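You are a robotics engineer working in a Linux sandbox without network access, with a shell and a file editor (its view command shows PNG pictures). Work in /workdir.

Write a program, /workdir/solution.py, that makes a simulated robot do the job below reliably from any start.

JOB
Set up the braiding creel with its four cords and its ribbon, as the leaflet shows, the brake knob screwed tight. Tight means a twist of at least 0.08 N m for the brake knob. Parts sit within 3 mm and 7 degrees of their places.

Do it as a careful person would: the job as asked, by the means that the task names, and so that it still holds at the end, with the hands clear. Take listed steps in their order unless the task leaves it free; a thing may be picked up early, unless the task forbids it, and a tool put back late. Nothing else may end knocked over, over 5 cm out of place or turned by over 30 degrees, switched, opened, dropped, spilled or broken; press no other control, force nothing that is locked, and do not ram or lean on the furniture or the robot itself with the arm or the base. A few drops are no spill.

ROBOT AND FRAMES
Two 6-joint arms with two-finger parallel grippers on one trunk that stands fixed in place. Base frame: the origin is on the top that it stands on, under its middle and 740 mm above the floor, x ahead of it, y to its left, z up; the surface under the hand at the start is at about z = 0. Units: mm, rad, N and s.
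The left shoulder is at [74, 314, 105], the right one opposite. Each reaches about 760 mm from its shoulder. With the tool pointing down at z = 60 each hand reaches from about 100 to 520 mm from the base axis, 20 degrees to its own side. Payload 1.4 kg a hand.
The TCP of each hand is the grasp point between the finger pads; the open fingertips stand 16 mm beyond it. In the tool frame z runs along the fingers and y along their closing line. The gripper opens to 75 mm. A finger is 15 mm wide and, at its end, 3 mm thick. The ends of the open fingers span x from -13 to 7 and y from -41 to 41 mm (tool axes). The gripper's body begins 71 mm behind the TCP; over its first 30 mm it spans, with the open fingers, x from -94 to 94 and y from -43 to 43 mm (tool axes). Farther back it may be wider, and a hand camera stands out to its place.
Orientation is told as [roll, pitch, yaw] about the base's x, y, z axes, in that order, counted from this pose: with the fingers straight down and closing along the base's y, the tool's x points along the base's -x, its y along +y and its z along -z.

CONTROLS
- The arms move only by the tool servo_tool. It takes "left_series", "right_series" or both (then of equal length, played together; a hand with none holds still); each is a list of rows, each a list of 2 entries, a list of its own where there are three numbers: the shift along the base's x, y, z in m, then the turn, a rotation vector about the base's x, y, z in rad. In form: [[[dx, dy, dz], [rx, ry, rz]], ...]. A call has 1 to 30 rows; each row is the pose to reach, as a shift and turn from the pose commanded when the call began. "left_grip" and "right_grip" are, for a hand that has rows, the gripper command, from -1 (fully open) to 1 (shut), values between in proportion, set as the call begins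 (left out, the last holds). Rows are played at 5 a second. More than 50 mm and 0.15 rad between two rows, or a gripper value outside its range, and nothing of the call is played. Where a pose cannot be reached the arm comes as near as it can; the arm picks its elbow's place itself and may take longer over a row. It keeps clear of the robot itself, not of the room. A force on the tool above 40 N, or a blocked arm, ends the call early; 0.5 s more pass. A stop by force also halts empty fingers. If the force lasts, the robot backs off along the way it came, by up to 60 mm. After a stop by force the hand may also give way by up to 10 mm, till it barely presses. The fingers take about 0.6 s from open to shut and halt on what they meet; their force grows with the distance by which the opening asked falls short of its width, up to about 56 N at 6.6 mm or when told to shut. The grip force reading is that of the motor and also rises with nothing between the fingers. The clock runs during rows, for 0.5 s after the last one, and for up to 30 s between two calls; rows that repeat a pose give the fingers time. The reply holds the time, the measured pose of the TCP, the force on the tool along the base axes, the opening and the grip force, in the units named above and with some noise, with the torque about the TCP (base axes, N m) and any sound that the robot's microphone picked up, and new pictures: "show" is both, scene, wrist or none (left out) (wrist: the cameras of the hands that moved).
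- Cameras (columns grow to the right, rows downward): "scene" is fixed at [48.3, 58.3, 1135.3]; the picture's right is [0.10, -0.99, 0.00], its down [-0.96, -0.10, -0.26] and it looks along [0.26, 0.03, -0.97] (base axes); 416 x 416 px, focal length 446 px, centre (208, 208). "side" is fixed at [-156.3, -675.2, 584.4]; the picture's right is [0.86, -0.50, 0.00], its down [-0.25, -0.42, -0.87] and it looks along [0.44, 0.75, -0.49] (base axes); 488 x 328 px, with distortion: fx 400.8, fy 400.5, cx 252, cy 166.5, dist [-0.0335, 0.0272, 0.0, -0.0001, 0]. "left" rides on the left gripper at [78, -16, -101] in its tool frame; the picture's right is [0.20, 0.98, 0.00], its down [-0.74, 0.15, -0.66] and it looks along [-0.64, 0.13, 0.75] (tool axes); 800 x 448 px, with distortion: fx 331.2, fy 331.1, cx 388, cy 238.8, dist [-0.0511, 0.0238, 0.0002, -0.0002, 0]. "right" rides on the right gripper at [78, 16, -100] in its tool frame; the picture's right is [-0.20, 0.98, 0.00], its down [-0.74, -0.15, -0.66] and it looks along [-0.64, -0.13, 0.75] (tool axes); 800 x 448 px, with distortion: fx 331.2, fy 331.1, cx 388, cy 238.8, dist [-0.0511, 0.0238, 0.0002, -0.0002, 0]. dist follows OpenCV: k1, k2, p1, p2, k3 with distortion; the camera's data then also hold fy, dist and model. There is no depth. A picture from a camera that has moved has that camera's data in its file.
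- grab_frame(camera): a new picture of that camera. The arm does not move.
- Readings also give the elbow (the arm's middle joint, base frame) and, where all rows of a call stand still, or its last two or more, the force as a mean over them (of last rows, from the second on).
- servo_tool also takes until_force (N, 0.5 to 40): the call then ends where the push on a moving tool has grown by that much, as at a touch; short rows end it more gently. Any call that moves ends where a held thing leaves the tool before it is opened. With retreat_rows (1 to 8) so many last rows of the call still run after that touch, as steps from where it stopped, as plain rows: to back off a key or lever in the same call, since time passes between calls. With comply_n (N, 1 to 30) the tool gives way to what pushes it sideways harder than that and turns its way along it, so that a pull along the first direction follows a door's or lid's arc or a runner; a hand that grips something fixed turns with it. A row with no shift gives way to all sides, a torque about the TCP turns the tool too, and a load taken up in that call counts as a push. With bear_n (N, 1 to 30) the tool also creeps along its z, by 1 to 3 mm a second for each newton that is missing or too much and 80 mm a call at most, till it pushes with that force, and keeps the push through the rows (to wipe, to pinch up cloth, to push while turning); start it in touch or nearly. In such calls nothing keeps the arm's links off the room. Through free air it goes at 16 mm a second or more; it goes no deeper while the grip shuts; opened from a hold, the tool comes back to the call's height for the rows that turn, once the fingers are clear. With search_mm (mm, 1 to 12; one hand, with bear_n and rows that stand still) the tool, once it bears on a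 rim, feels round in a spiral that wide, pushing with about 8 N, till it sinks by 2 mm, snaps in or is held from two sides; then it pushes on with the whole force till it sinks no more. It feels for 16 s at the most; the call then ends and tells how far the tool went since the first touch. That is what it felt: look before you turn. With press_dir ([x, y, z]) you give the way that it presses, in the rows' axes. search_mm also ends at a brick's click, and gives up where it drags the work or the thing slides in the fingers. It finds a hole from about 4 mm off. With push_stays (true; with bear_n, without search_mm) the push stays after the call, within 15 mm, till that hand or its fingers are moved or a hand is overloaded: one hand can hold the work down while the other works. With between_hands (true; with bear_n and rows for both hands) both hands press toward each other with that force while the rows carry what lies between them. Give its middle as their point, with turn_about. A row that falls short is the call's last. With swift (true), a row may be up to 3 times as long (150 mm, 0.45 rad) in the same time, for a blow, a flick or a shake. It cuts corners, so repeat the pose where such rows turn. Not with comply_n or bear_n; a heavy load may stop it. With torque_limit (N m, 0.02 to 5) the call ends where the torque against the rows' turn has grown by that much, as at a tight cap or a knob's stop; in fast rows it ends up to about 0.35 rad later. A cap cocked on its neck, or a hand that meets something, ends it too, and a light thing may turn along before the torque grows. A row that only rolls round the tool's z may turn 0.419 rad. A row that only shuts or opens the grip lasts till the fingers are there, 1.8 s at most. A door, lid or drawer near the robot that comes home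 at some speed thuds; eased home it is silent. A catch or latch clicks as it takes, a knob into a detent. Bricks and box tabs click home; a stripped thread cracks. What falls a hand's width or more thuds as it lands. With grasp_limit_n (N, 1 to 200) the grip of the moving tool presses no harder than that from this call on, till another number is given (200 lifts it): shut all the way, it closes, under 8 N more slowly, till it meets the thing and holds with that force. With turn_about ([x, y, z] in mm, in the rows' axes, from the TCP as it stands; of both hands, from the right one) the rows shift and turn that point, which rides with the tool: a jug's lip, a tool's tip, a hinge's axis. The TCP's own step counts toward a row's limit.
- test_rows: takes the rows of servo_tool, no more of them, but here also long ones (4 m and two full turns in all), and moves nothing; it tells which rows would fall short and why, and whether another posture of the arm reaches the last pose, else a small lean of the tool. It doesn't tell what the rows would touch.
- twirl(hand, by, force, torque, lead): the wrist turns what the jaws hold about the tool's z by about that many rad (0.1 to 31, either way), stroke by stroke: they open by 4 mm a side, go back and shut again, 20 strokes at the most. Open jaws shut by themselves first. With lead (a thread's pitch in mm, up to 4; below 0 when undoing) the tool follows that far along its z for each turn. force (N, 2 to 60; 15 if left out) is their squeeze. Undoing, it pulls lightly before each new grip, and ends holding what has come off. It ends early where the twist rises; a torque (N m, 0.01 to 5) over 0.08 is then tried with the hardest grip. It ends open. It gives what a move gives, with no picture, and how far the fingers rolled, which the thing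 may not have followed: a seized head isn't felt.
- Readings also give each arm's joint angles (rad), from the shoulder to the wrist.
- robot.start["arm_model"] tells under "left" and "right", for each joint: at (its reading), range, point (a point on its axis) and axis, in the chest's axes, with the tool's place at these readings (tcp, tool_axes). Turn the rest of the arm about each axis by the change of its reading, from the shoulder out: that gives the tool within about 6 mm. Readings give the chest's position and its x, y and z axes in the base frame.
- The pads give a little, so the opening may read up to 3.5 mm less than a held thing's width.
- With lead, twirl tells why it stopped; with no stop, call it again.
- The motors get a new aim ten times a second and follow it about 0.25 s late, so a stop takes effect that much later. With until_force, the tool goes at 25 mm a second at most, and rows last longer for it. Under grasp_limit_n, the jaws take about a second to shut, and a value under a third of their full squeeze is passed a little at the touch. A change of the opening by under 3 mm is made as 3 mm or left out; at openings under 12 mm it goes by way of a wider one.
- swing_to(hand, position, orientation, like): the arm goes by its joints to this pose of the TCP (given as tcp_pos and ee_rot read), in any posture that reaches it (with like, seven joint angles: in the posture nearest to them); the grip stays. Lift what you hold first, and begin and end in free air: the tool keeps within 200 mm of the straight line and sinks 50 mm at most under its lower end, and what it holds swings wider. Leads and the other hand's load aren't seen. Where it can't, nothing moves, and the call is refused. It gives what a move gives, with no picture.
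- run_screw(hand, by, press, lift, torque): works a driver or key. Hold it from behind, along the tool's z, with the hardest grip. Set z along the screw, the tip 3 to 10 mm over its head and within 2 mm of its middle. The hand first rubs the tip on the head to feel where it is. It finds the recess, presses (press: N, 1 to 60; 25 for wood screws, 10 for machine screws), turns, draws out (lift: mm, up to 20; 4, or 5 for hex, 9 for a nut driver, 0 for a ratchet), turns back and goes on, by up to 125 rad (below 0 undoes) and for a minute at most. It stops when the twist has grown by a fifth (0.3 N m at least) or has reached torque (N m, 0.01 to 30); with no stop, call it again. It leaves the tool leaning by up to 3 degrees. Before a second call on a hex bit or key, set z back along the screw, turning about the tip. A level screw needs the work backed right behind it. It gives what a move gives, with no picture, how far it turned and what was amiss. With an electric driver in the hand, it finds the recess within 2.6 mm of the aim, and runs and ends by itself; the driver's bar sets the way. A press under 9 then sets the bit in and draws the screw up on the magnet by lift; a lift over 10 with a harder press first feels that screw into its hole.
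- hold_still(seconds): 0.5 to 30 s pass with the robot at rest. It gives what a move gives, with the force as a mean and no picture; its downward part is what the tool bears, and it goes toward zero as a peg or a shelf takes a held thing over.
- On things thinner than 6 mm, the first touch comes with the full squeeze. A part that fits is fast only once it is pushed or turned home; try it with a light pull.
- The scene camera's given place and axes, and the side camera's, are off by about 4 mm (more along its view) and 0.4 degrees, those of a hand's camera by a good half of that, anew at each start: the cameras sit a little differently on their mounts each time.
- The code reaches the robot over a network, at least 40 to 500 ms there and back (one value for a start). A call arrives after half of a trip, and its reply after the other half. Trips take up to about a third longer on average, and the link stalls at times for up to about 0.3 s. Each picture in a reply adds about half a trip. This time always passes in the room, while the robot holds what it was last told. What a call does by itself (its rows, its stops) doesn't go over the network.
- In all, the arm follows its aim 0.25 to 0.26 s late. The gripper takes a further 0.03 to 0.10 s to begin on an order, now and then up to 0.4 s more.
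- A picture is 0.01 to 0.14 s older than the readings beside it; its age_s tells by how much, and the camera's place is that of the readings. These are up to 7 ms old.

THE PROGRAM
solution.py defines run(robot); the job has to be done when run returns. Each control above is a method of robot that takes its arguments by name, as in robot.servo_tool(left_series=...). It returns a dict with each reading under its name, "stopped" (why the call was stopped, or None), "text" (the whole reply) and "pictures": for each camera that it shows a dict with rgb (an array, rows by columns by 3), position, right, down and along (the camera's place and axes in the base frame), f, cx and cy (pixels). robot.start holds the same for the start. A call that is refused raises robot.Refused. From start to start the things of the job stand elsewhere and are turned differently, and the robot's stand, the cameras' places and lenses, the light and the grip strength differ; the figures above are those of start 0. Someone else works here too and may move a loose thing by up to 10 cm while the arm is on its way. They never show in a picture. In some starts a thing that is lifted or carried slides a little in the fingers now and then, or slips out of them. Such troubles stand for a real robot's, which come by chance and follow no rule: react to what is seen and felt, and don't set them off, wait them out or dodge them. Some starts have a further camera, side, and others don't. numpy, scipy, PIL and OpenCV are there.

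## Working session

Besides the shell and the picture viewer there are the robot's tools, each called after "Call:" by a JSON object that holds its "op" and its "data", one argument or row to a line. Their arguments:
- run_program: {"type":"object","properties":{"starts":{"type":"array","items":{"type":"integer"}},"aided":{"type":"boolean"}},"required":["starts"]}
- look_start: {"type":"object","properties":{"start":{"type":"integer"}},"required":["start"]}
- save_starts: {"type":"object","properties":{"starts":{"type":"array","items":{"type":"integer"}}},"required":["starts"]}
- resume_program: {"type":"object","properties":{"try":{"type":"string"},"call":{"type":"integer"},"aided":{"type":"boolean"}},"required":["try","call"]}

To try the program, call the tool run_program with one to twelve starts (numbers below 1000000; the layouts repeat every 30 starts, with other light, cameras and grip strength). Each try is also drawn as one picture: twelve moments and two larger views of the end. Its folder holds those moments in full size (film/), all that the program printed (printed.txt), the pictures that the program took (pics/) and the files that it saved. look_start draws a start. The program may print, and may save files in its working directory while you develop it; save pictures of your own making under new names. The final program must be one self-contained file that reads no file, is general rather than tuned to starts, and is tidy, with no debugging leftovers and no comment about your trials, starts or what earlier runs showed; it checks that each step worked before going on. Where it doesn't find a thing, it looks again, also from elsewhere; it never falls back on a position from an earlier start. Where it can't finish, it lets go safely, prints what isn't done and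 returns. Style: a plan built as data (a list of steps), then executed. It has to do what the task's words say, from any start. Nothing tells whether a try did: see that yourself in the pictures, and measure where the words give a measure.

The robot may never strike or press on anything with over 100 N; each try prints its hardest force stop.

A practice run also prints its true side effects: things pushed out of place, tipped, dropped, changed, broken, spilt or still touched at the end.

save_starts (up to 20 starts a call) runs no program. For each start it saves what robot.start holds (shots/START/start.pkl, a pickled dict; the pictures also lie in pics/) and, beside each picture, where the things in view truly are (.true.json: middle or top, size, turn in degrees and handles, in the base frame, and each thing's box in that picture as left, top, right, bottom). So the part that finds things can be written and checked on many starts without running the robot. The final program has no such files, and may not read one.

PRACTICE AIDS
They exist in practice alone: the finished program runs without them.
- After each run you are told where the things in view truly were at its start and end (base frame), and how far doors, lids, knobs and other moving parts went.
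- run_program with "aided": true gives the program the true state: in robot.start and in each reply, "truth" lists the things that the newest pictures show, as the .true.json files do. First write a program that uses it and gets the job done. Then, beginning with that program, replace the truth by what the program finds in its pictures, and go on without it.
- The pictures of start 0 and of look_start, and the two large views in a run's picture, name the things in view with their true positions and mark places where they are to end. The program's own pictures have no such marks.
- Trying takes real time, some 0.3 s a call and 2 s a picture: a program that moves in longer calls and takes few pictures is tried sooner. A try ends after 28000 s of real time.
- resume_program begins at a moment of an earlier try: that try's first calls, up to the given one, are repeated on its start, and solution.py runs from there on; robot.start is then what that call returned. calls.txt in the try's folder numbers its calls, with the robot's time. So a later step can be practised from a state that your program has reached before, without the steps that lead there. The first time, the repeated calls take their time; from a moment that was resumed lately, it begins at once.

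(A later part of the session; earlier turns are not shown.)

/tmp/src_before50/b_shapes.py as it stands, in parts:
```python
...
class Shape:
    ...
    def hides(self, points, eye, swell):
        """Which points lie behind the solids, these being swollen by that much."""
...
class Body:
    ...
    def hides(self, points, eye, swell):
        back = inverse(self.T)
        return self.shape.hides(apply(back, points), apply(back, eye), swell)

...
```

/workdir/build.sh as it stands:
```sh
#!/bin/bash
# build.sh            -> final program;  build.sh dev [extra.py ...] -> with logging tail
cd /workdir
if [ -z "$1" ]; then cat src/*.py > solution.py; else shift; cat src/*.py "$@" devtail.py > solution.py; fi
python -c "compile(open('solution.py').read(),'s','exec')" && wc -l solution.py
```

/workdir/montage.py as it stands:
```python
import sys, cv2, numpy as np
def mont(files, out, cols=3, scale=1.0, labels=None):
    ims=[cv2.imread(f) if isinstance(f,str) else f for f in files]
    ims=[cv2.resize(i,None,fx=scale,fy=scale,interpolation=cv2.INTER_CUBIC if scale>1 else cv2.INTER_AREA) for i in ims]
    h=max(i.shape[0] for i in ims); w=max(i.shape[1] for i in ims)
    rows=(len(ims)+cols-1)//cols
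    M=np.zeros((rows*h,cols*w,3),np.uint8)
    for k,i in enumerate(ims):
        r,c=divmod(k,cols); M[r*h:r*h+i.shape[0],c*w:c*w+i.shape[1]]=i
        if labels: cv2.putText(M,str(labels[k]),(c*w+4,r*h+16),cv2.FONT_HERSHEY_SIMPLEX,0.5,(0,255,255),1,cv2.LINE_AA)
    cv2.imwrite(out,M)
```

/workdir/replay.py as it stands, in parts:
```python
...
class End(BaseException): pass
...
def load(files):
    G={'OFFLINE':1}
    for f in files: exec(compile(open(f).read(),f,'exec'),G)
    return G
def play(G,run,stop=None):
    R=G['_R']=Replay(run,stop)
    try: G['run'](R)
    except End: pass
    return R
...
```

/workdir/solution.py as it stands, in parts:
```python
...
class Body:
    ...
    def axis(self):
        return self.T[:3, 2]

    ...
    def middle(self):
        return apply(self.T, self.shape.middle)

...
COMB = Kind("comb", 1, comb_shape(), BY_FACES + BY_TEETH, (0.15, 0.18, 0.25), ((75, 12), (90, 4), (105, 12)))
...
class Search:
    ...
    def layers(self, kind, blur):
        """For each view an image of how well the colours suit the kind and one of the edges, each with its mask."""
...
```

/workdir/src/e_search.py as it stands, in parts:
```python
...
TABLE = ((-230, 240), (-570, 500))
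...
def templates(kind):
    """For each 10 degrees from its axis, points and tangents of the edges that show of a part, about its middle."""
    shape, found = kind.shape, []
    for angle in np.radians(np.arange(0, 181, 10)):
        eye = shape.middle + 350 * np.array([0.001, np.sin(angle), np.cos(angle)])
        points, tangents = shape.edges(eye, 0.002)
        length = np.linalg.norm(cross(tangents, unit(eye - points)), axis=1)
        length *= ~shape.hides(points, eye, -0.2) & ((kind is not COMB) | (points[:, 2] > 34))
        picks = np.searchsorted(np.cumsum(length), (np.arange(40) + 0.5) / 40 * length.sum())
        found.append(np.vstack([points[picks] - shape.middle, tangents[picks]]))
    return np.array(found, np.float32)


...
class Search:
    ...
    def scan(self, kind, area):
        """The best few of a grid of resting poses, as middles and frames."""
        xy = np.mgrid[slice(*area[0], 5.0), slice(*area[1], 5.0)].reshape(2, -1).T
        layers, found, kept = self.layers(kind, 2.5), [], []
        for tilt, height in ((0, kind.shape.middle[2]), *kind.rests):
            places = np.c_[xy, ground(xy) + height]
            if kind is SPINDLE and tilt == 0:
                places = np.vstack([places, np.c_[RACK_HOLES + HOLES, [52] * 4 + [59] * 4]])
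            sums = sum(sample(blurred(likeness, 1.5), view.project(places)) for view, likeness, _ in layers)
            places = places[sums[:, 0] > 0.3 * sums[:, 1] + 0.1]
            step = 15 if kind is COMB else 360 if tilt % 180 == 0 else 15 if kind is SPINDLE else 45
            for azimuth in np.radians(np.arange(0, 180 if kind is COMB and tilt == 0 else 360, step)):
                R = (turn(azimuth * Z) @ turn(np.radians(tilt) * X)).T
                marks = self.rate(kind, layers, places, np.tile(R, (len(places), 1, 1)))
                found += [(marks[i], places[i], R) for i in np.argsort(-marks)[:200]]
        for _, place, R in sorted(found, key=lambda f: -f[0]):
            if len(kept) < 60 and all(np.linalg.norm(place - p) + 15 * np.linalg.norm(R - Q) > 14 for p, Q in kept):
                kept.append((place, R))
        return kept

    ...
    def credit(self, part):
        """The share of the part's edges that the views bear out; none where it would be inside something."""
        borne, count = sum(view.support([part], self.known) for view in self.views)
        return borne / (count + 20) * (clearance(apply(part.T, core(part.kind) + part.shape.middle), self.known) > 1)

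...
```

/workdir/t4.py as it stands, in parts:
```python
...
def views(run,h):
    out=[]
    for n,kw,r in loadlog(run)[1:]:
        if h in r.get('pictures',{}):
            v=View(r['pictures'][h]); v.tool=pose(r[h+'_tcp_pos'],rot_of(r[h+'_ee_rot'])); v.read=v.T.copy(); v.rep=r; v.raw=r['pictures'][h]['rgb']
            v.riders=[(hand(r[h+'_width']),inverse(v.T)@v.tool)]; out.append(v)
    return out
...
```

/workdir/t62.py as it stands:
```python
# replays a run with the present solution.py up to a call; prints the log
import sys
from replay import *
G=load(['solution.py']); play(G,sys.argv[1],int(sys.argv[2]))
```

```bash
cd /workdir && for s in 421 423; do grep "^===" runs/055_start$s/dev.txt; grep "leads comb" runs/055_start$s/dev.txt; done
```

```text
===== survey #33 43s leaflet [186. -79.  -0.]
===== survey #83 69s leaflet [186. -79.  -0.]
===== #83 comb L t42 p47 r103/-28 c6.8 [ -14 -294   13]>[ -65 -205    9] 2s
===== #105 comb L t0 p8 r56/33 c0.3 [ -64 -202    9]>[  0 -52  33] seat 0s
=== entered #123 comb calls 10 inject [0. 0. 0.]
=== CYCLE comb [[  -2 -271   20] t74 missing 0] OK
===== survey #182 74s leaflet [186. -79.  -0.]
===== #182 comb L t88 p47 r43/-54 c6.6 [ -61 -162   13]>[ -52 -137   13] 8s
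===== #200 comb R t-52 p47 r-12/61 c6.1 [ -52 -138   13]>[ -65 -160    9] 1s
===== #221 comb L t0 p8 r-78/33 c0.4 [ -67 -161    9]>[  0 -52  33] seat 0s
=== entered #241 comb calls 10 inject [0. 0. 0.]
=== CYCLE comb [[ -34 -164   13] t89 missing 0] OK
  leads comb 13 0.67[  70 -334   36] t0 0.16[ 179 -499    4] t90 0.16[ 233 -499    4] t90
  leads comb 13 0.75[  -2 -271   20] t73 0.16[ 178 -499    4] t90 0.15[ 166 -499    4] t90
  leads comb 13 0.75[  -2 -271   20] t74 0.16[ 178 -499    4] t90 0.15[ 171 -499    4] t90
  leads comb 3 0.81[  -2 -271   20] t74 0.40[  15 -240   30] t105 0.39[ -28 -257   20] t75
  leads comb 13 0.76[ -34 -165   13] t90 0.17[ 233 -499    4] t90 0.16[ 185 -499    4] t90
  leads comb 13 0.76[ -34 -165   13] t90 0.51[ -32 -147   13] t90 0.17[ 233 -499    4] t90
  leads comb 3 0.78[ -34 -164   13] t89 0.50[ -35 -182   13] t90 0.49[ -32 -147   13] t90
===== survey #39 53s leaflet [202. -66.  -0.]
===== survey #174 127s leaflet [202. -66.  -0.]
===== #174 comb R t-52 p47 r-15/108 c7.3 [  15 -221   13]>[  -5 -160    9] 1s
===== #191 comb L t8 p8 r52/41 c0.4 [  -8 -159    9]>[  0 -52  33] seat 0s
=== entered #212 comb calls 10 inject [0. 0. 0.]
=== CYCLE comb [[  -7 -236   13] t90 missing 0] OK
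===== survey #274 84s leaflet [202. -67.  -0.]
===== #274 comb R t98 p47 r-20/94 c8.7 [   7 -239   13]>[ -78 -137   13] 11s
===== #295 comb R t-52 p47 r-99/-61 c8.0 [ -75 -137   13]>[ -65 -205    9] 1s
===== #312 comb R t24 p8 r-14/48 c0.6 [ -64 -209    9]>[  0 -52  33] seat 0s
=== entered #339 comb calls 17 inject [0. 0. 0.]
=== CYCLE comb [[  27 -221   13] t89 missing 0] OK
  leads comb 13 0.65[  70 -334   36] t1 0.24[ 237 -402   37] t91 0.17[ 229 -500    4] t90
  leads comb 13 0.18[ 229 -500    4] t90 0.17[ 181 -499    4] t90 0.16[ 212 -500    4] t90
  leads comb 13 0.18[ 229 -500    4] t90 0.17[ 181 -499    4] t90 0.16[ 212 -500    4] t90
  leads comb 4 0.34[  68 -336   28] t1 0.00[250 -41  27] t0 0.00[239 -69  27] t0
  leads comb 4 0.34[  68 -336   28] t1 0.00[250 -41  27] t0 0.00[239 -69  27] t0
  leads comb 3 0.43[  70 -335   21] t1 0.27[  64 -384   36] t0 0.27[  77 -342   36] t0
  leads comb 4 0.44[  68 -336   33] t1 0.21[-210  -20   27] t0 0.17[-220  -20   27] t0
  leads comb 4 0.44[  68 -336   33] t1 0.21[-210  -20   27] t0 0.17[-220  -20   27] t0
  leads comb 3 0.24[  70 -337   21] t1 0.21[  61 -330   36] t0 0.18[  63 -348   27] t0
  leads comb 4 0.49[  68 -336   36] t1 0.10[236 365   4] t90 0.09[258 357   4] t90
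  leads comb 4 0.49[  68 -336   36] t1 0.10[236 365   4] t90 0.09[258 357   4] t90
  leads comb 3 0.24[  69 -336   21] t1 0.22[  61 -327   36] t0 0.17[  65 -367   36] t0
  leads comb 4 0.46[  68 -336   36] t1 0.34[-74 378  36] t0 0.19[-64 384  27] t0
  leads comb 4 0.46[  68 -336   36] t1 0.34[-74 378  36] t0 0.19[-64 384  27] t0
  leads comb 3 0.25[  68 -335   26] t1 0.24[  68 -358   27] t0 0.22[  67 -312   27] t0
  leads comb 3 0.21[-74 376  32] t1 0.19[-102  421   36] t0 0.16[-61 422  27] t0
  leads comb 4 0.26[  60 -298   27] t0 0.21[  68 -335   35] t1 0.00[ 251 -168   27] t0
  leads comb 4 0.26[  60 -298   27] t0 0.21[  68 -335   35] t1 0.00[ 251 -168   27] t0
  leads comb 4 0.78[  -8 -236   13] t90 0.43[ -37 -256   13] t90 0.43[ -37 -256   13] t90
  leads comb 4 0.78[  -8 -236   13] t90 0.43[ -37 -256   13] t90 0.43[ -37 -256   13] t90
  leads comb 3 0.80[  -7 -236   13] t90 0.75[  -7 -236   13] t90 0.51[   2 -250   13] t90
  leads comb 13 0.79[  27 -221   13] t90 0.21[ 239 -422   36] t89 0.17[ 181 -499    4] t90
  leads comb 13 0.79[  27 -221   13] t90 0.21[ 239 -422   36] t89 0.17[ 181 -499    4] t90
  leads comb 3 0.77[  27 -221   13] t89 0.48[  15 -208   13] t90 0.43[  51 -246   13] t90
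```

View /workdir/runs/055_start423/film.png

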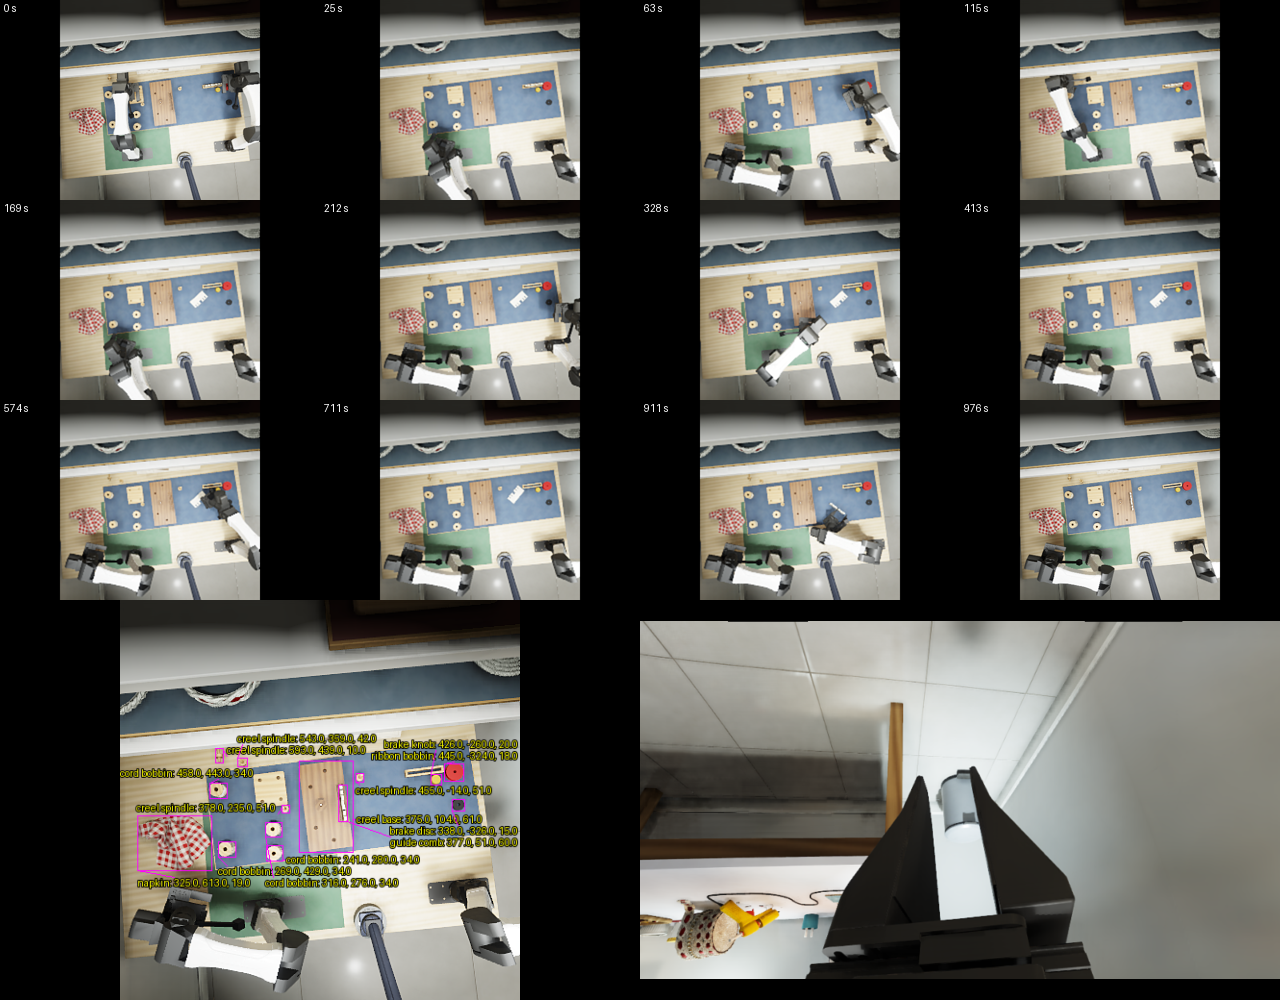

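```bash
cd /workdir && grep -n "look\|leads" runs/055_start423/dev.txt | sed -n 20,50p | cut -c1-130; cat > t82.py <<'EOF'
# the scan for the comb in a survey
import sys,time
from replay import *
G=load(['solution.py']); G['P']=lambda *a: None
S=G['Search']; s0=S.scan; r0=S.rate
def scan(s,kind,area):
    t=time.time(); k=s0(s,kind,area)
    if kind is G['COMB'] and G['_R'].i>int(sys.argv[2]):
        L=s.layers(kind,2.5); m=r0(kind,L,np.array([p for p,R in k]),np.array([R for p,R in k]))
        print(G['_R'].i,'%.0fs'%(time.time()-t))
        for (p,R),x in zip(k,m): print('  %.3f'%x,p,R[2].round(2))
        pickle.dump((s.views,),open('/tmp/views.pkl','wb')) if 0 else None
        T=G['lying'](kind,np.array(eval(sys.argv[3])[:2],float),0)
        best=[]
        for dx in (-5,0,5):
          for dy in (-5,0,5):
            for az in np.radians(np.arange(0,360,15)):
                R=(G['turn'](az*G['Z'])@G['turn'](np.pi/2*G['X'])).T; p=np.array(eval(sys.argv[3]),float)+(dx,dy,0)
                best.append((r0(kind,L,p[None],R[None].copy())[0],dx,dy,np.degrees(az)))
        print(sorted(best)[-8:]); raise End()
    return k
S.scan=scan
play(G,sys.argv[1],200)
EOF
timeout 550 python t82.py 055_start423 45 "(-7,-236,13)"
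```

```text
20: look l #35  [-0.8  1.4 -0.4 -4.3 -2.8 -0.3] 267/286 
21: look l #37  [ 2.  -1.9  0.  -2.5 -0.2 -0.7] 106/111 
22: look l #39  [ 0.1 -0.   0.9 -3.  -0.4 -3.4] 164/175 
23:  leads spindle 3 0.56[229 327  10] t97 0.56[229 327  10] t97 0.19[184 310  12] t88 0.18[187 302  10] t97 0.17[170 265  43] t0
38: look r #42  [ -1.2   0.3  -0.9 -12.2  -3.2  -5.2] 250/258 
45: look r #45  [-0.6 -0.  -0.  -0.5  1.3  1.2] 203/212 
53: look r #49  [-0.7  0.3  0.1  0.2  1.3 -1.1] 211/218 held 13/101 [  69.3 -334.1    8.2]err [-1.2  0.7 -0.8] tilt 0/0
59: look l #58  [-1.4 -0.7 -0.3  0.6 -1.6  2.2] 467/550 
60: look l #60  [-0.9  0.  -0.1 -2.5 -0.9  1.7] 320/368 
61: look l #62  [ 0.7 -0.5 -0.9  0.5  3.1  0.5] 374/429 
62: look l #64  [-0.6 -0.1  0.1  2.2 -0.9  0.5] 581/650 
63: look l #66  [-0.5 -0.1 -0.1 -0.6  0.6  3.8] 396/456 
64: look l #68  [ 0.3  1.5  0.5 -1.1 -1.2 -0.5] 293/305 
65: look r #71  [ 0.4  0.3 -0.5 -2.3  1.6 -2.7] 502/569 
66: look r #73  [ 1.  -0.3  1.1  5.1  3.7  3.8] 442/514 
67: look r #75  [-1.5 -0.7 -0.5  8.5 -5.4  3.5] 441/526 
68: look r #77  [  1.7   0.3  -1.1 -11.8  -3.1   1.5] 489/572 
69: look r #79  [-0.8 -0.7 -0.1 -3.9 -1.5  2.2] 483/558 
70: look r #81  [-0.8 -0.1  0.7  4.1  0.2 -0.3] 224/238 
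71:  leads comb 13 0.18[ 229 -500    4] t90 0.17[ 181 -499    4] t90 0.16[ 212 -500    4] t90
72:  leads ribbon bobbin 13 0.89[  55 -430   18] t0 0.89[  55 -430   18] t0
73:  leads brake knob 13 0.71[  38 -365   20] t0 0.71[  38 -365   20] t0 0.70[  38 -365   20] t0
74:  leads brake disc 13 0.83[ -52 -428   15] t0 0.82[ -52 -428   15] t0 0.41[-217 -527   15] t52
75:  leads cord bobbin 13 0.82[-128  179   34] t0 0.81[-53 174  34] t0 0.80[-53 174  34] t0 0.78[-95 327  34] t0 0.77[-95 327  34]
76:  leads spindle 13 0.76[  7 130  51] t0 0.74[  76 -120   52] t0 0.64[176 249  42] t0 0.50[186 323  19] t64 0.48[229 325   9] t9
77:  leads comb 13 0.18[ 229 -500    4] t90 0.17[ 181 -499    4] t90 0.16[ 212 -500    4] t90
78:  leads spindle 13 0.51[187 323  19] t65 0.51[229 325   9] t97 0.42[187 327  12] t88 0.31[ 19 159  35] t97 0.00[  59 -343   19]
79: look l #85  [ 0.1  0.  -0.6 -4.2 -1.1 -1.6] 261/277 
80: look l #87  [ 1.2 -0.9 -0.9 -1.5  3.3 -0.5] 133/140 
81: look l #89  [-0.1  0.3 -0.4 -1.5 -0.4 -2.1] 163/177 
82:  leads spindle 3 0.58[229 327  10] t97 0.58[229 327  10] t97 0.58[229 327  10] t97 0.41[186 326  13] t88 0.13[169 272  43] t0
83 16s
  0.203 [ 220. -495.    4.] [ 0. -1.  0.]
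  0.203 [ 235. -495.    4.] [ 0. -1.  0.]
  0.200 [ 235. -320.   12.] [ 0.25  0.93 -0.26]
  0.197 [ 230. -490.   12.] [ 0.48  0.84 -0.26]
  0.196 [ 215. -485.   12.] [ 0.68  0.68 -0.26]
  0.193 [ 235. -480.   12.] [ 0.68  0.68 -0.26]
  0.193 [ 235. -470.   12.] [ 0.25 -0.93 -0.26]
  0.192 [ 235. -430.   12.] [ 0.48  0.84 -0.26]
  0.191 [ 220. -475.   12.] [ 0.48  0.84 -0.26]
  0.190 [ 235. -470.   12.] [ 0.48  0.84 -0.26]
  0.189 [ 235. -445.   12.] [ 0.68  0.68 -0.26]
  0.189 [ 235. -460.   12.] [ 0.68  0.68 -0.26]
  0.188 [ 205. -495.    4.] [ 0. -1.  0.]
  0.187 [210. 365.  12.] [ 0.48  0.84 -0.26]
  0.185 [ 235. -465.    4.] [ 0.26 -0.97  0.  ]
  0.185 [ 235. -480.   12.] [ 0.48 -0.84 -0.26]
  0.185 [ 235. -495.    4.] [0.5  0.87 0.  ]
  0.184 [ 220. -470.   12.] [ 0.25 -0.93 -0.26]
  0.184 [ 215. -465.   12.] [ 0.68  0.68 -0.26]
  0.184 [ 235. -455.   12.] [ 0.25 -0.93 -0.26]
  0.183 [210. 445.  12.] [ 0.68 -0.68 -0.26]
  0.183 [ 235. -415.   12.] [ 0.25 -0.93 -0.26]
  0.183 [ 235. -415.   12.] [ 0.48  0.84 -0.26]
  0.183 [ 225. -460.   12.] [ 0.48  0.84 -0.26]
  0.183 [ 220. -320.   12.] [ 0.25  0.93 -0.26]
  0.183 [ 235. -440.    4.] [ 0.26 -0.97  0.  ]
  0.182 [ 225. -495.   12.] [ 0.   -0.97 -0.26]
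  0.182 [ 205. -480.   12.] [ 0.48  0.84 -0.26]
  0.182 [ 210. -495.   12.] [ 0.   -0.97 -0.26]
  0.181 [ 235. -435.   12.] [ 0.25 -0.93 -0.26]
  0.181 [200. 410.  12.] [ 0.25  0.93 -0.26]
  0.180 [ 185. -495.    4.] [ 0. -1.  0.]
  0.180 [ 235. -390.    4.] [ 0.26 -0.97  0.  ]
  0.179 [ 210. -485.   12.] [ 0.25 -0.93 -0.26]
  0.179 [ 235. -395.   12.] [ 0.25 -0.93 -0.26]
  0.179 [ 225. -485.    4.] [0.5  0.87 0.  ]
  0.179 [ 235. -375.   12.] [ 0.48 -0.84 -0.26]
  0.179 [ 220. -425.   12.] [ 0.48  0.84 -0.26]
  0.179 [230. 460.  12.] [ 0.68 -0.68 -0.26]
  0.179 [ 225. -385.   12.] [ 0.48 -0.84 -0.26]
  0.178 [210. 400.  12.] [ 0.68 -0.68 -0.26]
  0.178 [ 235. -400.   12.] [ 0.48  0.84 -0.26]
  0.178 [ 235. -435.    4.] [0.5  0.87 0.  ]
  0.177 [ 235. -475.    4.] [ 0. -1.  0.]
  0.177 [ 220. -445.   12.] [ 0.48  0.84 -0.26]
  0.177 [ 235. -425.    4.] [ 0.26 -0.97  0.  ]
  0.177 [ 225. -495.    4.] [0.71 0.71 0.  ]
  0.177 [ 235. -485.   12.] [ 0.   -0.97  0.26]
  0.176 [210. 425.  12.] [ 0.68 -0.68 -0.26]
  0.176 [175. 410.  12.] [ 0.25  0.93 -0.26]
  0.175 [ 205. -465.   12.] [ 0.48  0.84 -0.26]
  0.175 [ 205. -470.   12.] [ 0.25 -0.93 -0.26]
  0.175 [ 225. -415.   12.] [ 0.68  0.68 -0.26]
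  0.174 [230. 410.   4.] [0. 1. 0.]
  0.174 [ 195. -475.   12.] [ 0.68  0.68 -0.26]
  0.174 [ 235. -360.   12.] [ 0.48 -0.84 -0.26]
  0.174 [200. 410.   4.] [0. 1. 0.]
  0.174 [ 210. -450.   12.] [ 0.68  0.68 -0.26]
  0.174 [ 235. -450.    4.] [0.5  0.87 0.  ]
  0.173 [ 215. -495.   12.] [ 0.48  0.84 -0.26]
[(np.float64(0.07116182430367876), 0, -5, np.float64(300.0)), (np.float64(0.0856906676433206), -5, -5, np.float64(300.0)), (np.float64(0.1078168551305665), -5, 0, np.float64(300.0)), (np.float64(0.11303351185976558), -5, 5, np.float64(315.0)), (np.float64(0.11752255729756143), -5, 0, np.float64(315.0)), (np.float64(0.12434023997781078), 0, 5, np.float64(315.0)), (np.float64(0.12487846141960161), 5, 0, np.float64(300.0)), (np.float64(0.17634690402341457), 0, 0, np.float64(300.0))]
```

```bash
cd /workdir && python - <<'EOF'
p='src/e_search.py'; s=open(p).read()
s=s.replace("""        for _, place, R in sorted(found, key=lambda f: -f[0]):
            if len(kept) < 60 and all(np.linalg.norm(place - p) + 15 * np.linalg.norm(R - Q) > 14 for p, Q in kept):
""","""        space = 30 if kind is COMB and area is TABLE else 14     # the table's grain passes for teeth in many places
        for _, place, R in sorted(found, key=lambda f: -f[0]):
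            if len(kept) < 60 and all(np.linalg.norm(place - p) + 15 * np.linalg.norm(R - Q) > space for p, Q in kept):
""")
open(p,'w').write(s)
EOF
awk 'length>120{print FILENAME": "FNR}' src/*.py; ./build.sh dev xc.py xs5.py; (timeout 400 python t62.py 055_start423 84 | grep "leads comb" > /tmp/a.txt 2>&1 &); cp solution.py /tmp/s5.py; sleep 2;  cat > t83.py <<'EOF'
# the comb search of the present source on the views of a recorded survey
import sys,time
from replay import *
G=load([sys.argv[3]]); G['P']=lambda *a: None
N=load(['/tmp/new.py']); S=G['Search']; l0=S.leads
def leads(s,kind,count,area=G['TABLE'],likely=()):
    if kind is G['COMB'] and G['_R'].i>int(sys.argv[2]):
        ns=N['Search'].__new__(N['Search']); ns.__dict__=s.__dict__
        r=ns.leads(N['COMB'],count,N['TABLE'],likely); print(' '.join('%.2f%s t%.0f'%(ns.credit(p),p.middle.round().astype(int),np.degrees(np.arccos(np.clip(p.axis[2],-1,1)))) for p in r[:4])); raise End()
    return l0(s,kind,count,area,likely)
S.leads=leads
play(G,sys.argv[1],2000)
EOF
cat src/*.py > /tmp/new.py; timeout 560 python t83.py 054_start449 505 /tmp/sol_054.py; cat /tmp/a.txt
```

```text
2000 solution.py
Looking again: the cord bobbin binds
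Looking again: the right arm was stopped: stopped in row 6 (right hand): the held thing left the tool; the commanded pose is now the measured one
0.81[ 116 -336   13] t90 0.41[ 117 -307   13] t90 0.19[-124 -554    4] t90 0.19[  70 -338   41] t1
```

```bash
cd /workdir && sleep 45; cat /tmp/a.txt; pgrep -f t62.py; tar czf bak/src_055.tgz src; ./build.sh dev xc.py
```

```text
  leads comb 13 0.65[  70 -334   36] t1 0.23[ 244 -367   32] t79 0.16[ 211 -499    4] t90
  leads comb 13 0.25[ 240 -392   39] t97 0.19[ 163 -498    4] t90 0.17[ 181 -499    4] t90
  leads comb 13 0.25[ 240 -392   39] t97 0.19[ 163 -498    4] t90 0.17[ 181 -499    4] t90
1971 solution.py
```

```bash
cd /workdir && python - <<'EOF'
p='src/e_search.py'; s=open(p).read()
s=s.replace("""        space = 30 if kind is COMB and area is TABLE else 14     # the table's grain passes for teeth in many places
""","").replace("> space for p, Q in kept","> 14 for p, Q in kept")
s=s.replace("length *= ~shape.hides(points, eye, -0.2) & ((kind is not COMB) | (points[:, 2] > 34))","length *= ~shape.hides(points, eye, -0.2)")
open(p,'w').write(s)
EOF
cat src/*.py > /tmp/new.py; cat > t83.py <<'EOF'
# the comb search of the present source on the views of a recorded survey
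import sys,time
from replay import *
G=load([sys.argv[3]]); G['P']=lambda *a: None; G['print']=lambda *a: None
N=load(['/tmp/new.py']); S=G['Search']; l0=S.leads
def leads(s,kind,count,area=G['TABLE'],likely=()):
    if kind is G['COMB'] and (area is G['TABLE'] or len(s.views)<4):
        ns=N['Search'].__new__(N['Search']); ns.__dict__=s.__dict__
        r=ns.leads(N['COMB'],count,area,()); print(sys.argv[1],G['_R'].i,len(s.views),' '.join('%.2f%s t%.0f'%(ns.credit(p),p.middle.round().astype(int),np.degrees(np.arccos(np.clip(p.axis[2],-1,1)))) for p in r[:4]),flush=True)
        if G['_R'].i>int(sys.argv[2]): raise End()
    return l0(s,kind,count,area,likely)
S.leads=leads
play(G,sys.argv[1],2000)
EOF
mkdir -p /tmp/x && cp -r src /tmp/x/ && python - <<'EOF'
s=open('/tmp/s5.py').read()
s=s.replace("space = 30 if kind is COMB and area is TABLE else 14","space = 14")
open('/tmp/s5.py','w').write(s)
EOF
(timeout 560 python t83.py 055_start423 60 /tmp/s5.py > /tmp/a.txt 2>&1 &) ; timeout 560 python t83.py 055_start421 80 /tmp/s5.py; sleep 20; cat /tmp/a.txt
```

```text
055_start421 33 13 0.67[  70 -334   36] t0 0.20[ 233 -499    4] t90 0.20[ 233 -499    4] t90 0.19[ 214 -499    4] t90
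055_start421 77 13 0.75[  -2 -271   20] t73 0.19[ 215 -499    4] t90 0.09[  28 -284   36] t0 0.07[ 189 -508   27] t0
055_start421 77 13 0.75[  -2 -271   20] t73 0.18[ 215 -499    4] t90 0.09[  28 -284   36] t0 0.08[ 187 -505   27] t0
055_start421 83 3 0.81[  -2 -271   20] t74 0.56[ -17 -263   20] t74 0.47[ -32 -255   20] t74 0.44[  39 -292   19] t74
055_start423 33 13 0.17[ 224 -500    4] t90 0.12[ 243 -437   27] t0 0.12[ 242 -357   27] t0 0.11[ 226 -413   27] t0
055_start423 83 13 0.77[  -8 -236   13] t90 0.21[ 43 431   4] t90 0.18[ 225 -500    4] t90 0.10[ 222 -451   27] t0
```

```bash
cd /workdir && sed 's/count,area,())/count,area,likely)/' t83.py > t84.py && (for s in 439 440 441 442 443 444; do timeout 200 python t84.py 053_start$s 0 /tmp/sol_054.py; done > /tmp/a.txt 2>&1 &) ; for s in 445 446 447 448 449 450; do timeout 200 python t84.py 054_start$s 0 /tmp/sol_054.py; done; sleep 20; cat /tmp/a.txt; grep -h "leads comb" -m1 runs/053*/dev.txt runs/054*/dev.txt | cut -c1-50
```

```text
054_start445 33 13 0.65[  70 -334   36] t0 0.20[ 237 -439   32] t118 0.19[ 215 -495    4] t90 0.19[ 224 -495    4] t90
054_start446 33 13 0.70[  70 -334   36] t0 0.37[-227 -533   27] t0 0.28[ 207 -555    4] t90 0.27[ 205 -555    4] t90
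054_start447 33 13 0.68[  70 -334   36] t1 0.25[ -37 -556    4] t90 0.24[ -19 -556    4] t90 0.24[-100 -556    4] t90
054_start448 33 13 0.66[  70 -334   37] t1 0.24[ -31 -555    4] t90 0.23[ 11 426   4] t90 0.23[ -14 -555    4] t90
054_start449 33 13 0.69[  70 -334   36] t1 0.24[ -76 -554    4] t90 0.24[-120 -554    4] t90 0.22[  78 -552    4] t90
054_start450 33 13 0.66[  70 -334   36] t1 0.22[ 13 426   4] t90 0.22[-107 -553    4] t90 0.20[-115 -553    4] t90
053_start439 33 13 0.69[  70 -334   36] t1 0.27[ -56 -555    4] t90 0.23[ -86 -553    4] t90 0.21[ 179 -555    4] t90
053_start440 33 13 0.64[  70 -334   36] t1 0.20[ 214 -555    4] t90 0.19[ 187 -555    4] t90 0.19[ -11 -555    4] t90
053_start441 33 13 0.69[  70 -334   37] t1 0.22[  -3 -555    4] t90 0.20[  19 -555    4] t90 0.20[ -90 -552    4] t90
053_start442 33 13 0.70[  70 -334   36] t0 0.25[ -87 -554    4] t90 0.24[ -54 -555    4] t90 0.23[ -81 -554    4] t90
053_start443 33 13 0.64[  71 -334   36] t1 0.22[-113 -554    4] t90 0.21[ 225 -498    4] t90 0.20[-147 -553    4] t90
053_start444 33 13 0.64[  70 -334   36] t0 0.23[  6 426   4] t90 0.17[ 214 -499    4] t90 0.08[ 169 -509   27] t0
  leads comb 13 0.69[  70 -334   36] t1 0.32[ 155 
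  leads comb 13 0.64[  70 -334   36] t1 0.09[-169 
  leads comb 13 0.69[  70 -334   37] t1 0.37[  75 
  leads comb 13 0.70[  70 -334   36] t0 0.27[ 164 
  leads comb 13 0.64[  71 -334   36] t1 0.26[ 149 
  leads comb 13 0.64[  70 -334   36] t0 0.43[ 227 
  leads comb 13 0.65[  70 -334   36] t0 0.41[ 234 
  leads comb 13 0.70[  70 -334   36] t0 0.47[  70 
  leads comb 13 0.68[  70 -334   36] t1 0.16[-164 
  leads comb 13 0.66[  70 -334   37] t1 0.00[ 228 
  leads comb 13 0.69[  70 -334   36] t1 0.46[-168 
  leads comb 13 0.66[  70 -334   36] t1 0.39[ 197 
```

```bash
cd /workdir && ./build.sh dev xc.py && cp solution.py /tmp/sol_056.py && tar czf bak/src_056.tgz src
```

```text
1970 solution.py
```

Call:
{"op": "run_program", "data": {
  "starts": [451,452,453,455,456,457],
  "aided": true
}}

```text
start 451: the program ran to its end; ended at 966 s after 460 calls; force stops 0; side effects: none; picture: runs/056_start451/film.png
truly, at the start (base frame, mm): creel base middle [340.0, 160.0, 61.0], turned 0.0 degrees; creel spindle middle [380.0, 360.0, 52.0], turned -90.0 degrees; cord bobbin middle [412.0, 479.0, 34.0], turned 107.0 degrees; creel spindle middle [379.0, 268.0, 51.0], turned -69.0 degrees; cord bobbin middle [204.0, 355.0, 34.0], turned 113.0 degrees; creel spindle middle [481.0, 446.0, 51.0], turned 150.0 degrees; cord bobbin middle [278.0, 449.0, 34.0], turned -174.0 degrees; creel spindle middle [360.0, 42.0, 51.0], turned 120.0 degrees; cord bobbin middle [295.0, 300.0, 34.0], turned -90.0 degrees; ribbon bobbin middle [452.0, -292.0, 18.0], turned -42.0 degrees; brake disc middle [242.0, -262.0, 15.0], turned 12.0 degrees; guide comb middle [410.0, -175.0, 36.0], turned -90.0 degrees; brake knob middle [303.0, -311.0, 20.0], turned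 -46.0 degrees; napkin middle [275.0, 663.0, 19.0], its own corners [[280.0, 776.0, 1.0], [317.0, 684.0, 1.0], [235.0, 569.0, 1.0], [190.0, 722.0, 1.0]], 33% lying open; blue work board middle [340.0, 100.0, 13.0], turned -90.0 degrees; leaflet middle [622.0, 85.0, 133.0], turned -87.0 degrees
truly, at the end (base frame, mm): creel base middle [340.0, 160.0, 61.0], turned 0.0 degrees; creel spindle middle [405.0, 201.0, 59.0], turned -120.0 degrees; cord bobbin middle [274.0, 200.0, 68.0], turned 46.0 degrees; creel spindle middle [451.0, 149.0, 59.0], turned -81.0 degrees; cord bobbin middle [227.0, 149.0, 68.0], turned -14.0 degrees; creel spindle middle [227.0, 149.0, 59.0], turned 90.0 degrees; cord bobbin middle [404.0, 201.0, 68.0], turned 137.0 degrees; creel spindle middle [273.0, 201.0, 59.0], turned 123.0 degrees; cord bobbin middle [450.0, 149.0, 68.0], turned -103.0 degrees; ribbon bobbin middle [340.0, 175.0, 82.0], turned -33.0 degrees; brake disc middle [339.0, 176.0, 97.0], turned 116.0 degrees; guide comb middle [340.0, 108.0, 60.0], turned 180.0 degrees; brake knob middle [340.0, 175.0, 113.0], turned 69.0 degrees; napkin middle [275.0, 663.0, 19.0], its own corners [[280.0, 776.0, 1.0], [317.0, 684.0, 1.0], [235.0, 569.0, 1.0], [190.0, 722.0, 1.0]], 33% lying open
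The creel is set up.

start 452: the program ran to its end; ended at 1207 s after 526 calls; force stops 0; side effects: none; picture: runs/056_start452/film.png
truly, at the start (base frame, mm): creel base middle [340.0, 160.0, 61.0], turned 0.0 degrees; creel spindle middle [380.0, 360.0, 52.0], turned -90.0 degrees; cord bobbin middle [486.0, 447.0, 34.0], turned 88.0 degrees; creel spindle middle [427.0, 267.0, 51.0], turned 160.0 degrees; cord bobbin middle [262.0, 453.0, 34.0], turned 43.0 degrees; creel spindle middle [482.0, 358.0, 51.0], turned -170.0 degrees; cord bobbin middle [300.0, 385.0, 34.0], turned -90.0 degrees; creel spindle middle [384.0, 261.0, 51.0], turned -16.0 degrees; cord bobbin middle [267.0, 321.0, 34.0], turned -100.0 degrees; ribbon bobbin middle [252.0, -155.0, 18.0], turned 77.0 degrees; brake disc middle [456.0, -263.0, 15.0], turned 85.0 degrees; guide comb middle [410.0, -175.0, 36.0], turned -90.0 degrees; brake knob middle [359.0, -135.0, 20.0], turned -34.0 degrees; napkin middle [275.0, 663.0, 19.0], its own corners [[280.0, 776.0, 1.0], [317.0, 684.0, 1.0], [235.0, 569.0, 1.0], [190.0, 722.0, 1.0]], 33% lying open; blue work board middle [340.0, 100.0, 13.0], turned -90.0 degrees; leaflet middle [622.0, 87.0, 133.0], turned -91.0 degrees
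truly, at the end (base frame, mm): creel base middle [339.0, 161.0, 61.0], turned 0.0 degrees; creel spindle middle [228.0, 149.0, 59.0], turned -154.0 degrees; cord bobbin middle [406.0, 202.0, 68.0], turned 52.0 degrees; creel spindle middle [406.0, 201.0, 59.0], turned 156.0 degrees; cord bobbin middle [451.0, 150.0, 68.0], turned -22.0 degrees; creel spindle middle [451.0, 149.0, 59.0], turned 167.0 degrees; cord bobbin middle [272.0, 201.0, 68.0], turned -148.0 degrees; creel spindle middle [273.0, 201.0, 59.0], turned -36.0 degrees; cord bobbin middle [227.0, 149.0, 68.0], turned -34.0 degrees; ribbon bobbin middle [340.0, 176.0, 82.0], turned 97.0 degrees; brake disc middle [341.0, 176.0, 97.0], turned 134.0 degrees; guide comb middle [339.0, 108.0, 60.0], turned 180.0 degrees; brake knob middle [339.0, 176.0, 113.0], turned 57.0 degrees; napkin middle [275.0, 663.0, 19.0], its own corners [[280.0, 776.0, 1.0], [317.0, 684.0, 1.0], [235.0, 569.0, 1.0], [190.0, 722.0, 1.0]], 33% lying open; blue work board middle [340.0, 100.0, 13.0], turned -90.0 degrees
Looking again: the left arm was stopped: stopped in row 7 (left hand): the held thing left the tool; the commanded pose is now the measured one
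The creel is set up.

start 453: the program ran to its end; ended at 1991 s after 718 calls; force stops 0; side effects: none; picture: runs/056_start453/film.png
truly, at the start (base frame, mm): creel base middle [375.0, 104.0, 61.0], turned 2.0 degrees; creel spindle middle [593.0, 439.0, 10.0], turned 58.0 degrees; cord bobbin middle [458.0, 442.0, 34.0], turned 62.0 degrees; creel spindle middle [378.0, 235.0, 51.0], turned 100.0 degrees; cord bobbin middle [269.0, 429.0, 34.0], turned -82.0 degrees; creel spindle middle [543.0, 359.0, 42.0], turned 31.0 degrees; cord bobbin middle [241.0, 280.0, 34.0], turned 116.0 degrees; creel spindle middle [455.0, -14.0, 51.0], turned 14.0 degrees; cord bobbin middle [316.0, 276.0, 34.0], turned 39.0 degrees; ribbon bobbin middle [445.0, -324.0, 18.0], turned 3.0 degrees; brake disc middle [338.0, -326.0, 15.0], turned -30.0 degrees; guide comb middle [457.0, -228.0, 36.0], turned -88.0 degrees; brake knob middle [426.0, -260.0, 20.0], turned -88.0 degrees; blue work board middle [377.0, 44.0, 13.0], turned -88.0 degrees; napkin middle [325.0, 613.0, 19.0], its own corners [[330.0, 726.0, 1.0], [367.0, 634.0, 1.0], [284.0, 519.0, 1.0], [240.0, 672.0, 1.0]], 33% lying open; leaflet middle [677.0, 45.0, 133.0], turned -90.0 degrees
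truly, at the end (base frame, mm): creel base middle [375.0, 104.0, 61.0], turned 2.0 degrees; creel spindle middle [264.0, 88.0, 59.0], turned 16.0 degrees; cord bobbin middle [307.0, 143.0, 68.0], turned 21.0 degrees; creel spindle middle [488.0, 96.0, 59.0], turned 76.0 degrees; cord bobbin middle [441.0, 147.0, 68.0], turned -121.0 degrees; creel spindle middle [440.0, 147.0, 59.0], turned -2.0 degrees; cord bobbin middle [264.0, 89.0, 68.0], turned 26.0 degrees; creel spindle middle [308.0, 143.0, 59.0], turned 41.0 degrees; cord bobbin middle [488.0, 96.0, 68.0], turned -1.0 degrees; ribbon bobbin middle [376.0, 119.0, 82.0], turned 9.0 degrees; brake disc middle [374.0, 119.0, 97.0], turned 53.0 degrees; guide comb middle [377.0, 52.0, 60.0], turned -178.0 degrees; brake knob middle [375.0, 119.0, 113.0], turned -15.0 degrees; napkin middle [325.0, 613.0, 19.0], its own corners [[330.0, 726.0, 1.0], [367.0, 634.0, 1.0], [284.0, 519.0, 1.0], [240.0, 672.0, 1.0]], 33% lying open
Looking again: the right arm was stopped: stopped in row 19 (right hand): the held thing left the tool; the commanded pose is now the measured one
Looking again: the spindle binds in its hole
The creel is set up.

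start 455: the program ran to its end; ended at 1094 s after 465 calls; force stops 0; side effects: none; picture: runs/056_start455/film.png
truly, at the start (base frame, mm): creel base middle [390.0, 110.0, 61.0], turned 0.0 degrees; creel spindle middle [503.0, 351.0, 51.0], turned 12.0 degrees; cord bobbin middle [486.0, 501.0, 31.0], turned 125.0 degrees; creel spindle middle [430.0, 250.0, 52.0], turned -90.0 degrees; cord bobbin middle [360.0, 427.0, 34.0], turned -23.0 degrees; creel spindle middle [566.0, 296.0, 42.0], turned -75.0 degrees; cord bobbin middle [281.0, 383.0, 34.0], turned -122.0 degrees; creel spindle middle [433.0, 209.0, 51.0], turned -94.0 degrees; cord bobbin middle [379.0, 250.0, 34.0], turned -13.0 degrees; ribbon bobbin middle [294.0, -252.0, 18.0], turned -26.0 degrees; brake disc middle [374.0, -237.0, 15.0], turned -114.0 degrees; guide comb middle [460.0, -225.0, 36.0], turned -90.0 degrees; brake knob middle [305.0, -383.0, 20.0], turned 109.0 degrees; napkin middle [325.0, 613.0, 19.0], its own corners [[330.0, 726.0, 1.0], [367.0, 634.0, 1.0], [285.0, 519.0, 1.0], [240.0, 672.0, 1.0]], 33% lying open; blue work board middle [390.0, 50.0, 13.0], turned -90.0 degrees; leaflet middle [678.0, 50.0, 133.0], turned -90.0 degrees
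truly, at the end (base frame, mm): creel base middle [389.0, 111.0, 61.0], turned 0.0 degrees; creel spindle middle [323.0, 151.0, 59.0], turned -7.0 degrees; cord bobbin middle [277.0, 99.0, 68.0], turned 33.0 degrees; creel spindle middle [501.0, 99.0, 59.0], turned -115.0 degrees; cord bobbin middle [456.0, 150.0, 68.0], turned -60.0 degrees; creel spindle middle [277.0, 99.0, 59.0], turned -121.0 degrees; cord bobbin middle [322.0, 151.0, 68.0], turned 178.0 degrees; creel spindle middle [455.0, 151.0, 59.0], turned -98.0 degrees; cord bobbin middle [501.0, 99.0, 68.0], turned -47.0 degrees; ribbon bobbin middle [390.0, 125.0, 82.0], turned -33.0 degrees; brake disc middle [389.0, 126.0, 97.0], turned -63.0 degrees; guide comb middle [389.0, 58.0, 60.0], turned -180.0 degrees; brake knob middle [389.0, 126.0, 113.0], turned -173.0 degrees; napkin middle [325.0, 613.0, 19.0], its own corners [[330.0, 726.0, 1.0], [367.0, 634.0, 1.0], [285.0, 519.0, 1.0], [240.0, 672.0, 1.0]], 33% lying open
The creel is set up.

start 456: the program ran to its end; ended at 1021 s after 474 calls; force stops 0; side effects: none; picture: runs/056_start456/film.png
truly, at the start (base frame, mm): creel base middle [340.0, 110.0, 61.0], turned 0.0 degrees; creel spindle middle [435.0, 463.0, 51.0], turned -169.0 degrees; cord bobbin middle [522.0, 398.0, 25.0], turned -172.0 degrees; creel spindle middle [435.0, 209.0, 51.0], turned 85.0 degrees; cord bobbin middle [345.0, 435.0, 34.0], turned 177.0 degrees; creel spindle middle [457.0, 377.0, 51.0], turned -3.0 degrees; cord bobbin middle [254.0, 372.0, 34.0], turned -65.0 degrees; creel spindle middle [462.0, -41.0, 51.0], turned 180.0 degrees; cord bobbin middle [314.0, 260.0, 34.0], turned 78.0 degrees; ribbon bobbin middle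 [298.0, -253.0, 18.0], turned 90.0 degrees; brake disc middle [313.0, -356.0, 15.0], turned -123.0 degrees; guide comb middle [410.0, -225.0, 36.0], turned -90.0 degrees; brake knob middle [478.0, -221.0, 20.0], turned 66.0 degrees; napkin middle [275.0, 613.0, 19.0], its own corners [[280.0, 726.0, 1.0], [317.0, 634.0, 1.0], [235.0, 519.0, 1.0], [190.0, 672.0, 1.0]], 33% lying open; blue work board middle [340.0, 50.0, 13.0], turned -90.0 degrees; leaflet middle [624.0, 29.0, 133.0], turned -92.0 degrees
truly, at the end (base frame, mm): creel base middle [340.0, 110.0, 61.0], turned 0.0 degrees; creel spindle middle [405.0, 151.0, 59.0], turned 136.0 degrees; cord bobbin middle [405.0, 151.0, 68.0], turned 161.0 degrees; creel spindle middle [273.0, 150.0, 59.0], turned 75.0 degrees; cord bobbin middle [453.0, 98.0, 68.0], turned 118.0 degrees; creel spindle middle [452.0, 98.0, 59.0], turned -69.0 degrees; cord bobbin middle [273.0, 151.0, 68.0], turned -116.0 degrees; creel spindle middle [227.0, 99.0, 59.0], turned -153.0 degrees; cord bobbin middle [227.0, 99.0, 68.0], turned 100.0 degrees; ribbon bobbin middle [340.0, 126.0, 82.0], turned 101.0 degrees; brake disc middle [339.0, 126.0, 97.0], turned -55.0 degrees; guide comb middle [339.0, 57.0, 60.0], turned 180.0 degrees; brake knob middle [340.0, 125.0, 113.0], turned 136.0 degrees; napkin middle [275.0, 613.0, 19.0], its own corners [[280.0, 726.0, 1.0], [317.0, 634.0, 1.0], [235.0, 519.0, 1.0], [190.0, 672.0, 1.0]], 33% lying open
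Looking again: the cord bobbin is not where it was
The creel is set up.

start 457: the program ran to its end; ended at 1495 s after 582 calls; force stops 0; side effects: none; picture: runs/056_start457/film.png
truly, at the start (base frame, mm): creel base middle [340.0, 160.0, 61.0], turned 0.0 degrees; creel spindle middle [446.0, 493.0, 51.0], turned 20.0 degrees; cord bobbin middle [524.0, 362.0, 25.0], turned -162.0 degrees; creel spindle middle [395.0, 265.0, 51.0], turned -173.0 degrees; cord bobbin middle [222.0, 370.0, 34.0], turned -15.0 degrees; creel spindle middle [391.0, 440.0, 19.0], turned -178.0 degrees; cord bobbin middle [262.0, 449.0, 34.0], turned 34.0 degrees; creel spindle middle [377.0, 49.0, 51.0], turned 151.0 degrees; cord bobbin middle [304.0, 325.0, 34.0], turned 151.0 degrees; ribbon bobbin middle [267.0, -317.0, 18.0], turned 0.0 degrees; brake disc middle [423.0, -272.0, 15.0], turned 161.0 degrees; guide comb middle [410.0, -175.0, 36.0], turned -90.0 degrees; brake knob middle [274.0, -229.0, 20.0], turned -73.0 degrees; blue work board middle [340.0, 100.0, 13.0], turned -90.0 degrees; leaflet middle [615.0, 100.0, 133.0], turned -90.0 degrees; napkin middle [275.0, 663.0, 19.0], its own corners [[280.0, 776.0, 1.0], [317.0, 684.0, 1.0], [235.0, 569.0, 1.0], [190.0, 722.0, 1.0]], 33% lying open
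truly, at the end (base frame, mm): creel base middle [340.0, 160.0, 61.0], turned 0.0 degrees; creel spindle middle [274.0, 200.0, 59.0], turned -30.0 degrees; cord bobbin middle [229.0, 148.0, 68.0], turned 168.0 degrees; creel spindle middle [407.0, 200.0, 59.0], turned 172.0 degrees; cord bobbin middle [274.0, 201.0, 68.0], turned -23.0 degrees; creel spindle middle [229.0, 148.0, 59.0], turned -113.0 degrees; cord bobbin middle [452.0, 149.0, 68.0], turned -20.0 degrees; creel spindle middle [452.0, 148.0, 59.0], turned 175.0 degrees; cord bobbin middle [406.0, 200.0, 68.0], turned 137.0 degrees; ribbon bobbin middle [341.0, 176.0, 82.0], turned 121.0 degrees; brake disc middle [341.0, 176.0, 97.0], turned -138.0 degrees; guide comb middle [340.0, 107.0, 60.0], turned 180.0 degrees; brake knob middle [340.0, 175.0, 113.0], turned 0.0 degrees; napkin middle [275.0, 663.0, 19.0], its own corners [[280.0, 776.0, 1.0], [317.0, 684.0, 1.0], [235.0, 569.0, 1.0], [190.0, 722.0, 1.0]], 33% lying open
Looking again: the ribbon bobbin is not where it was
Looking again: the right arm was stopped: stopped in row 11 (right hand): the held thing left the tool; the commanded pose is now the measured one
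The creel is set up.
```

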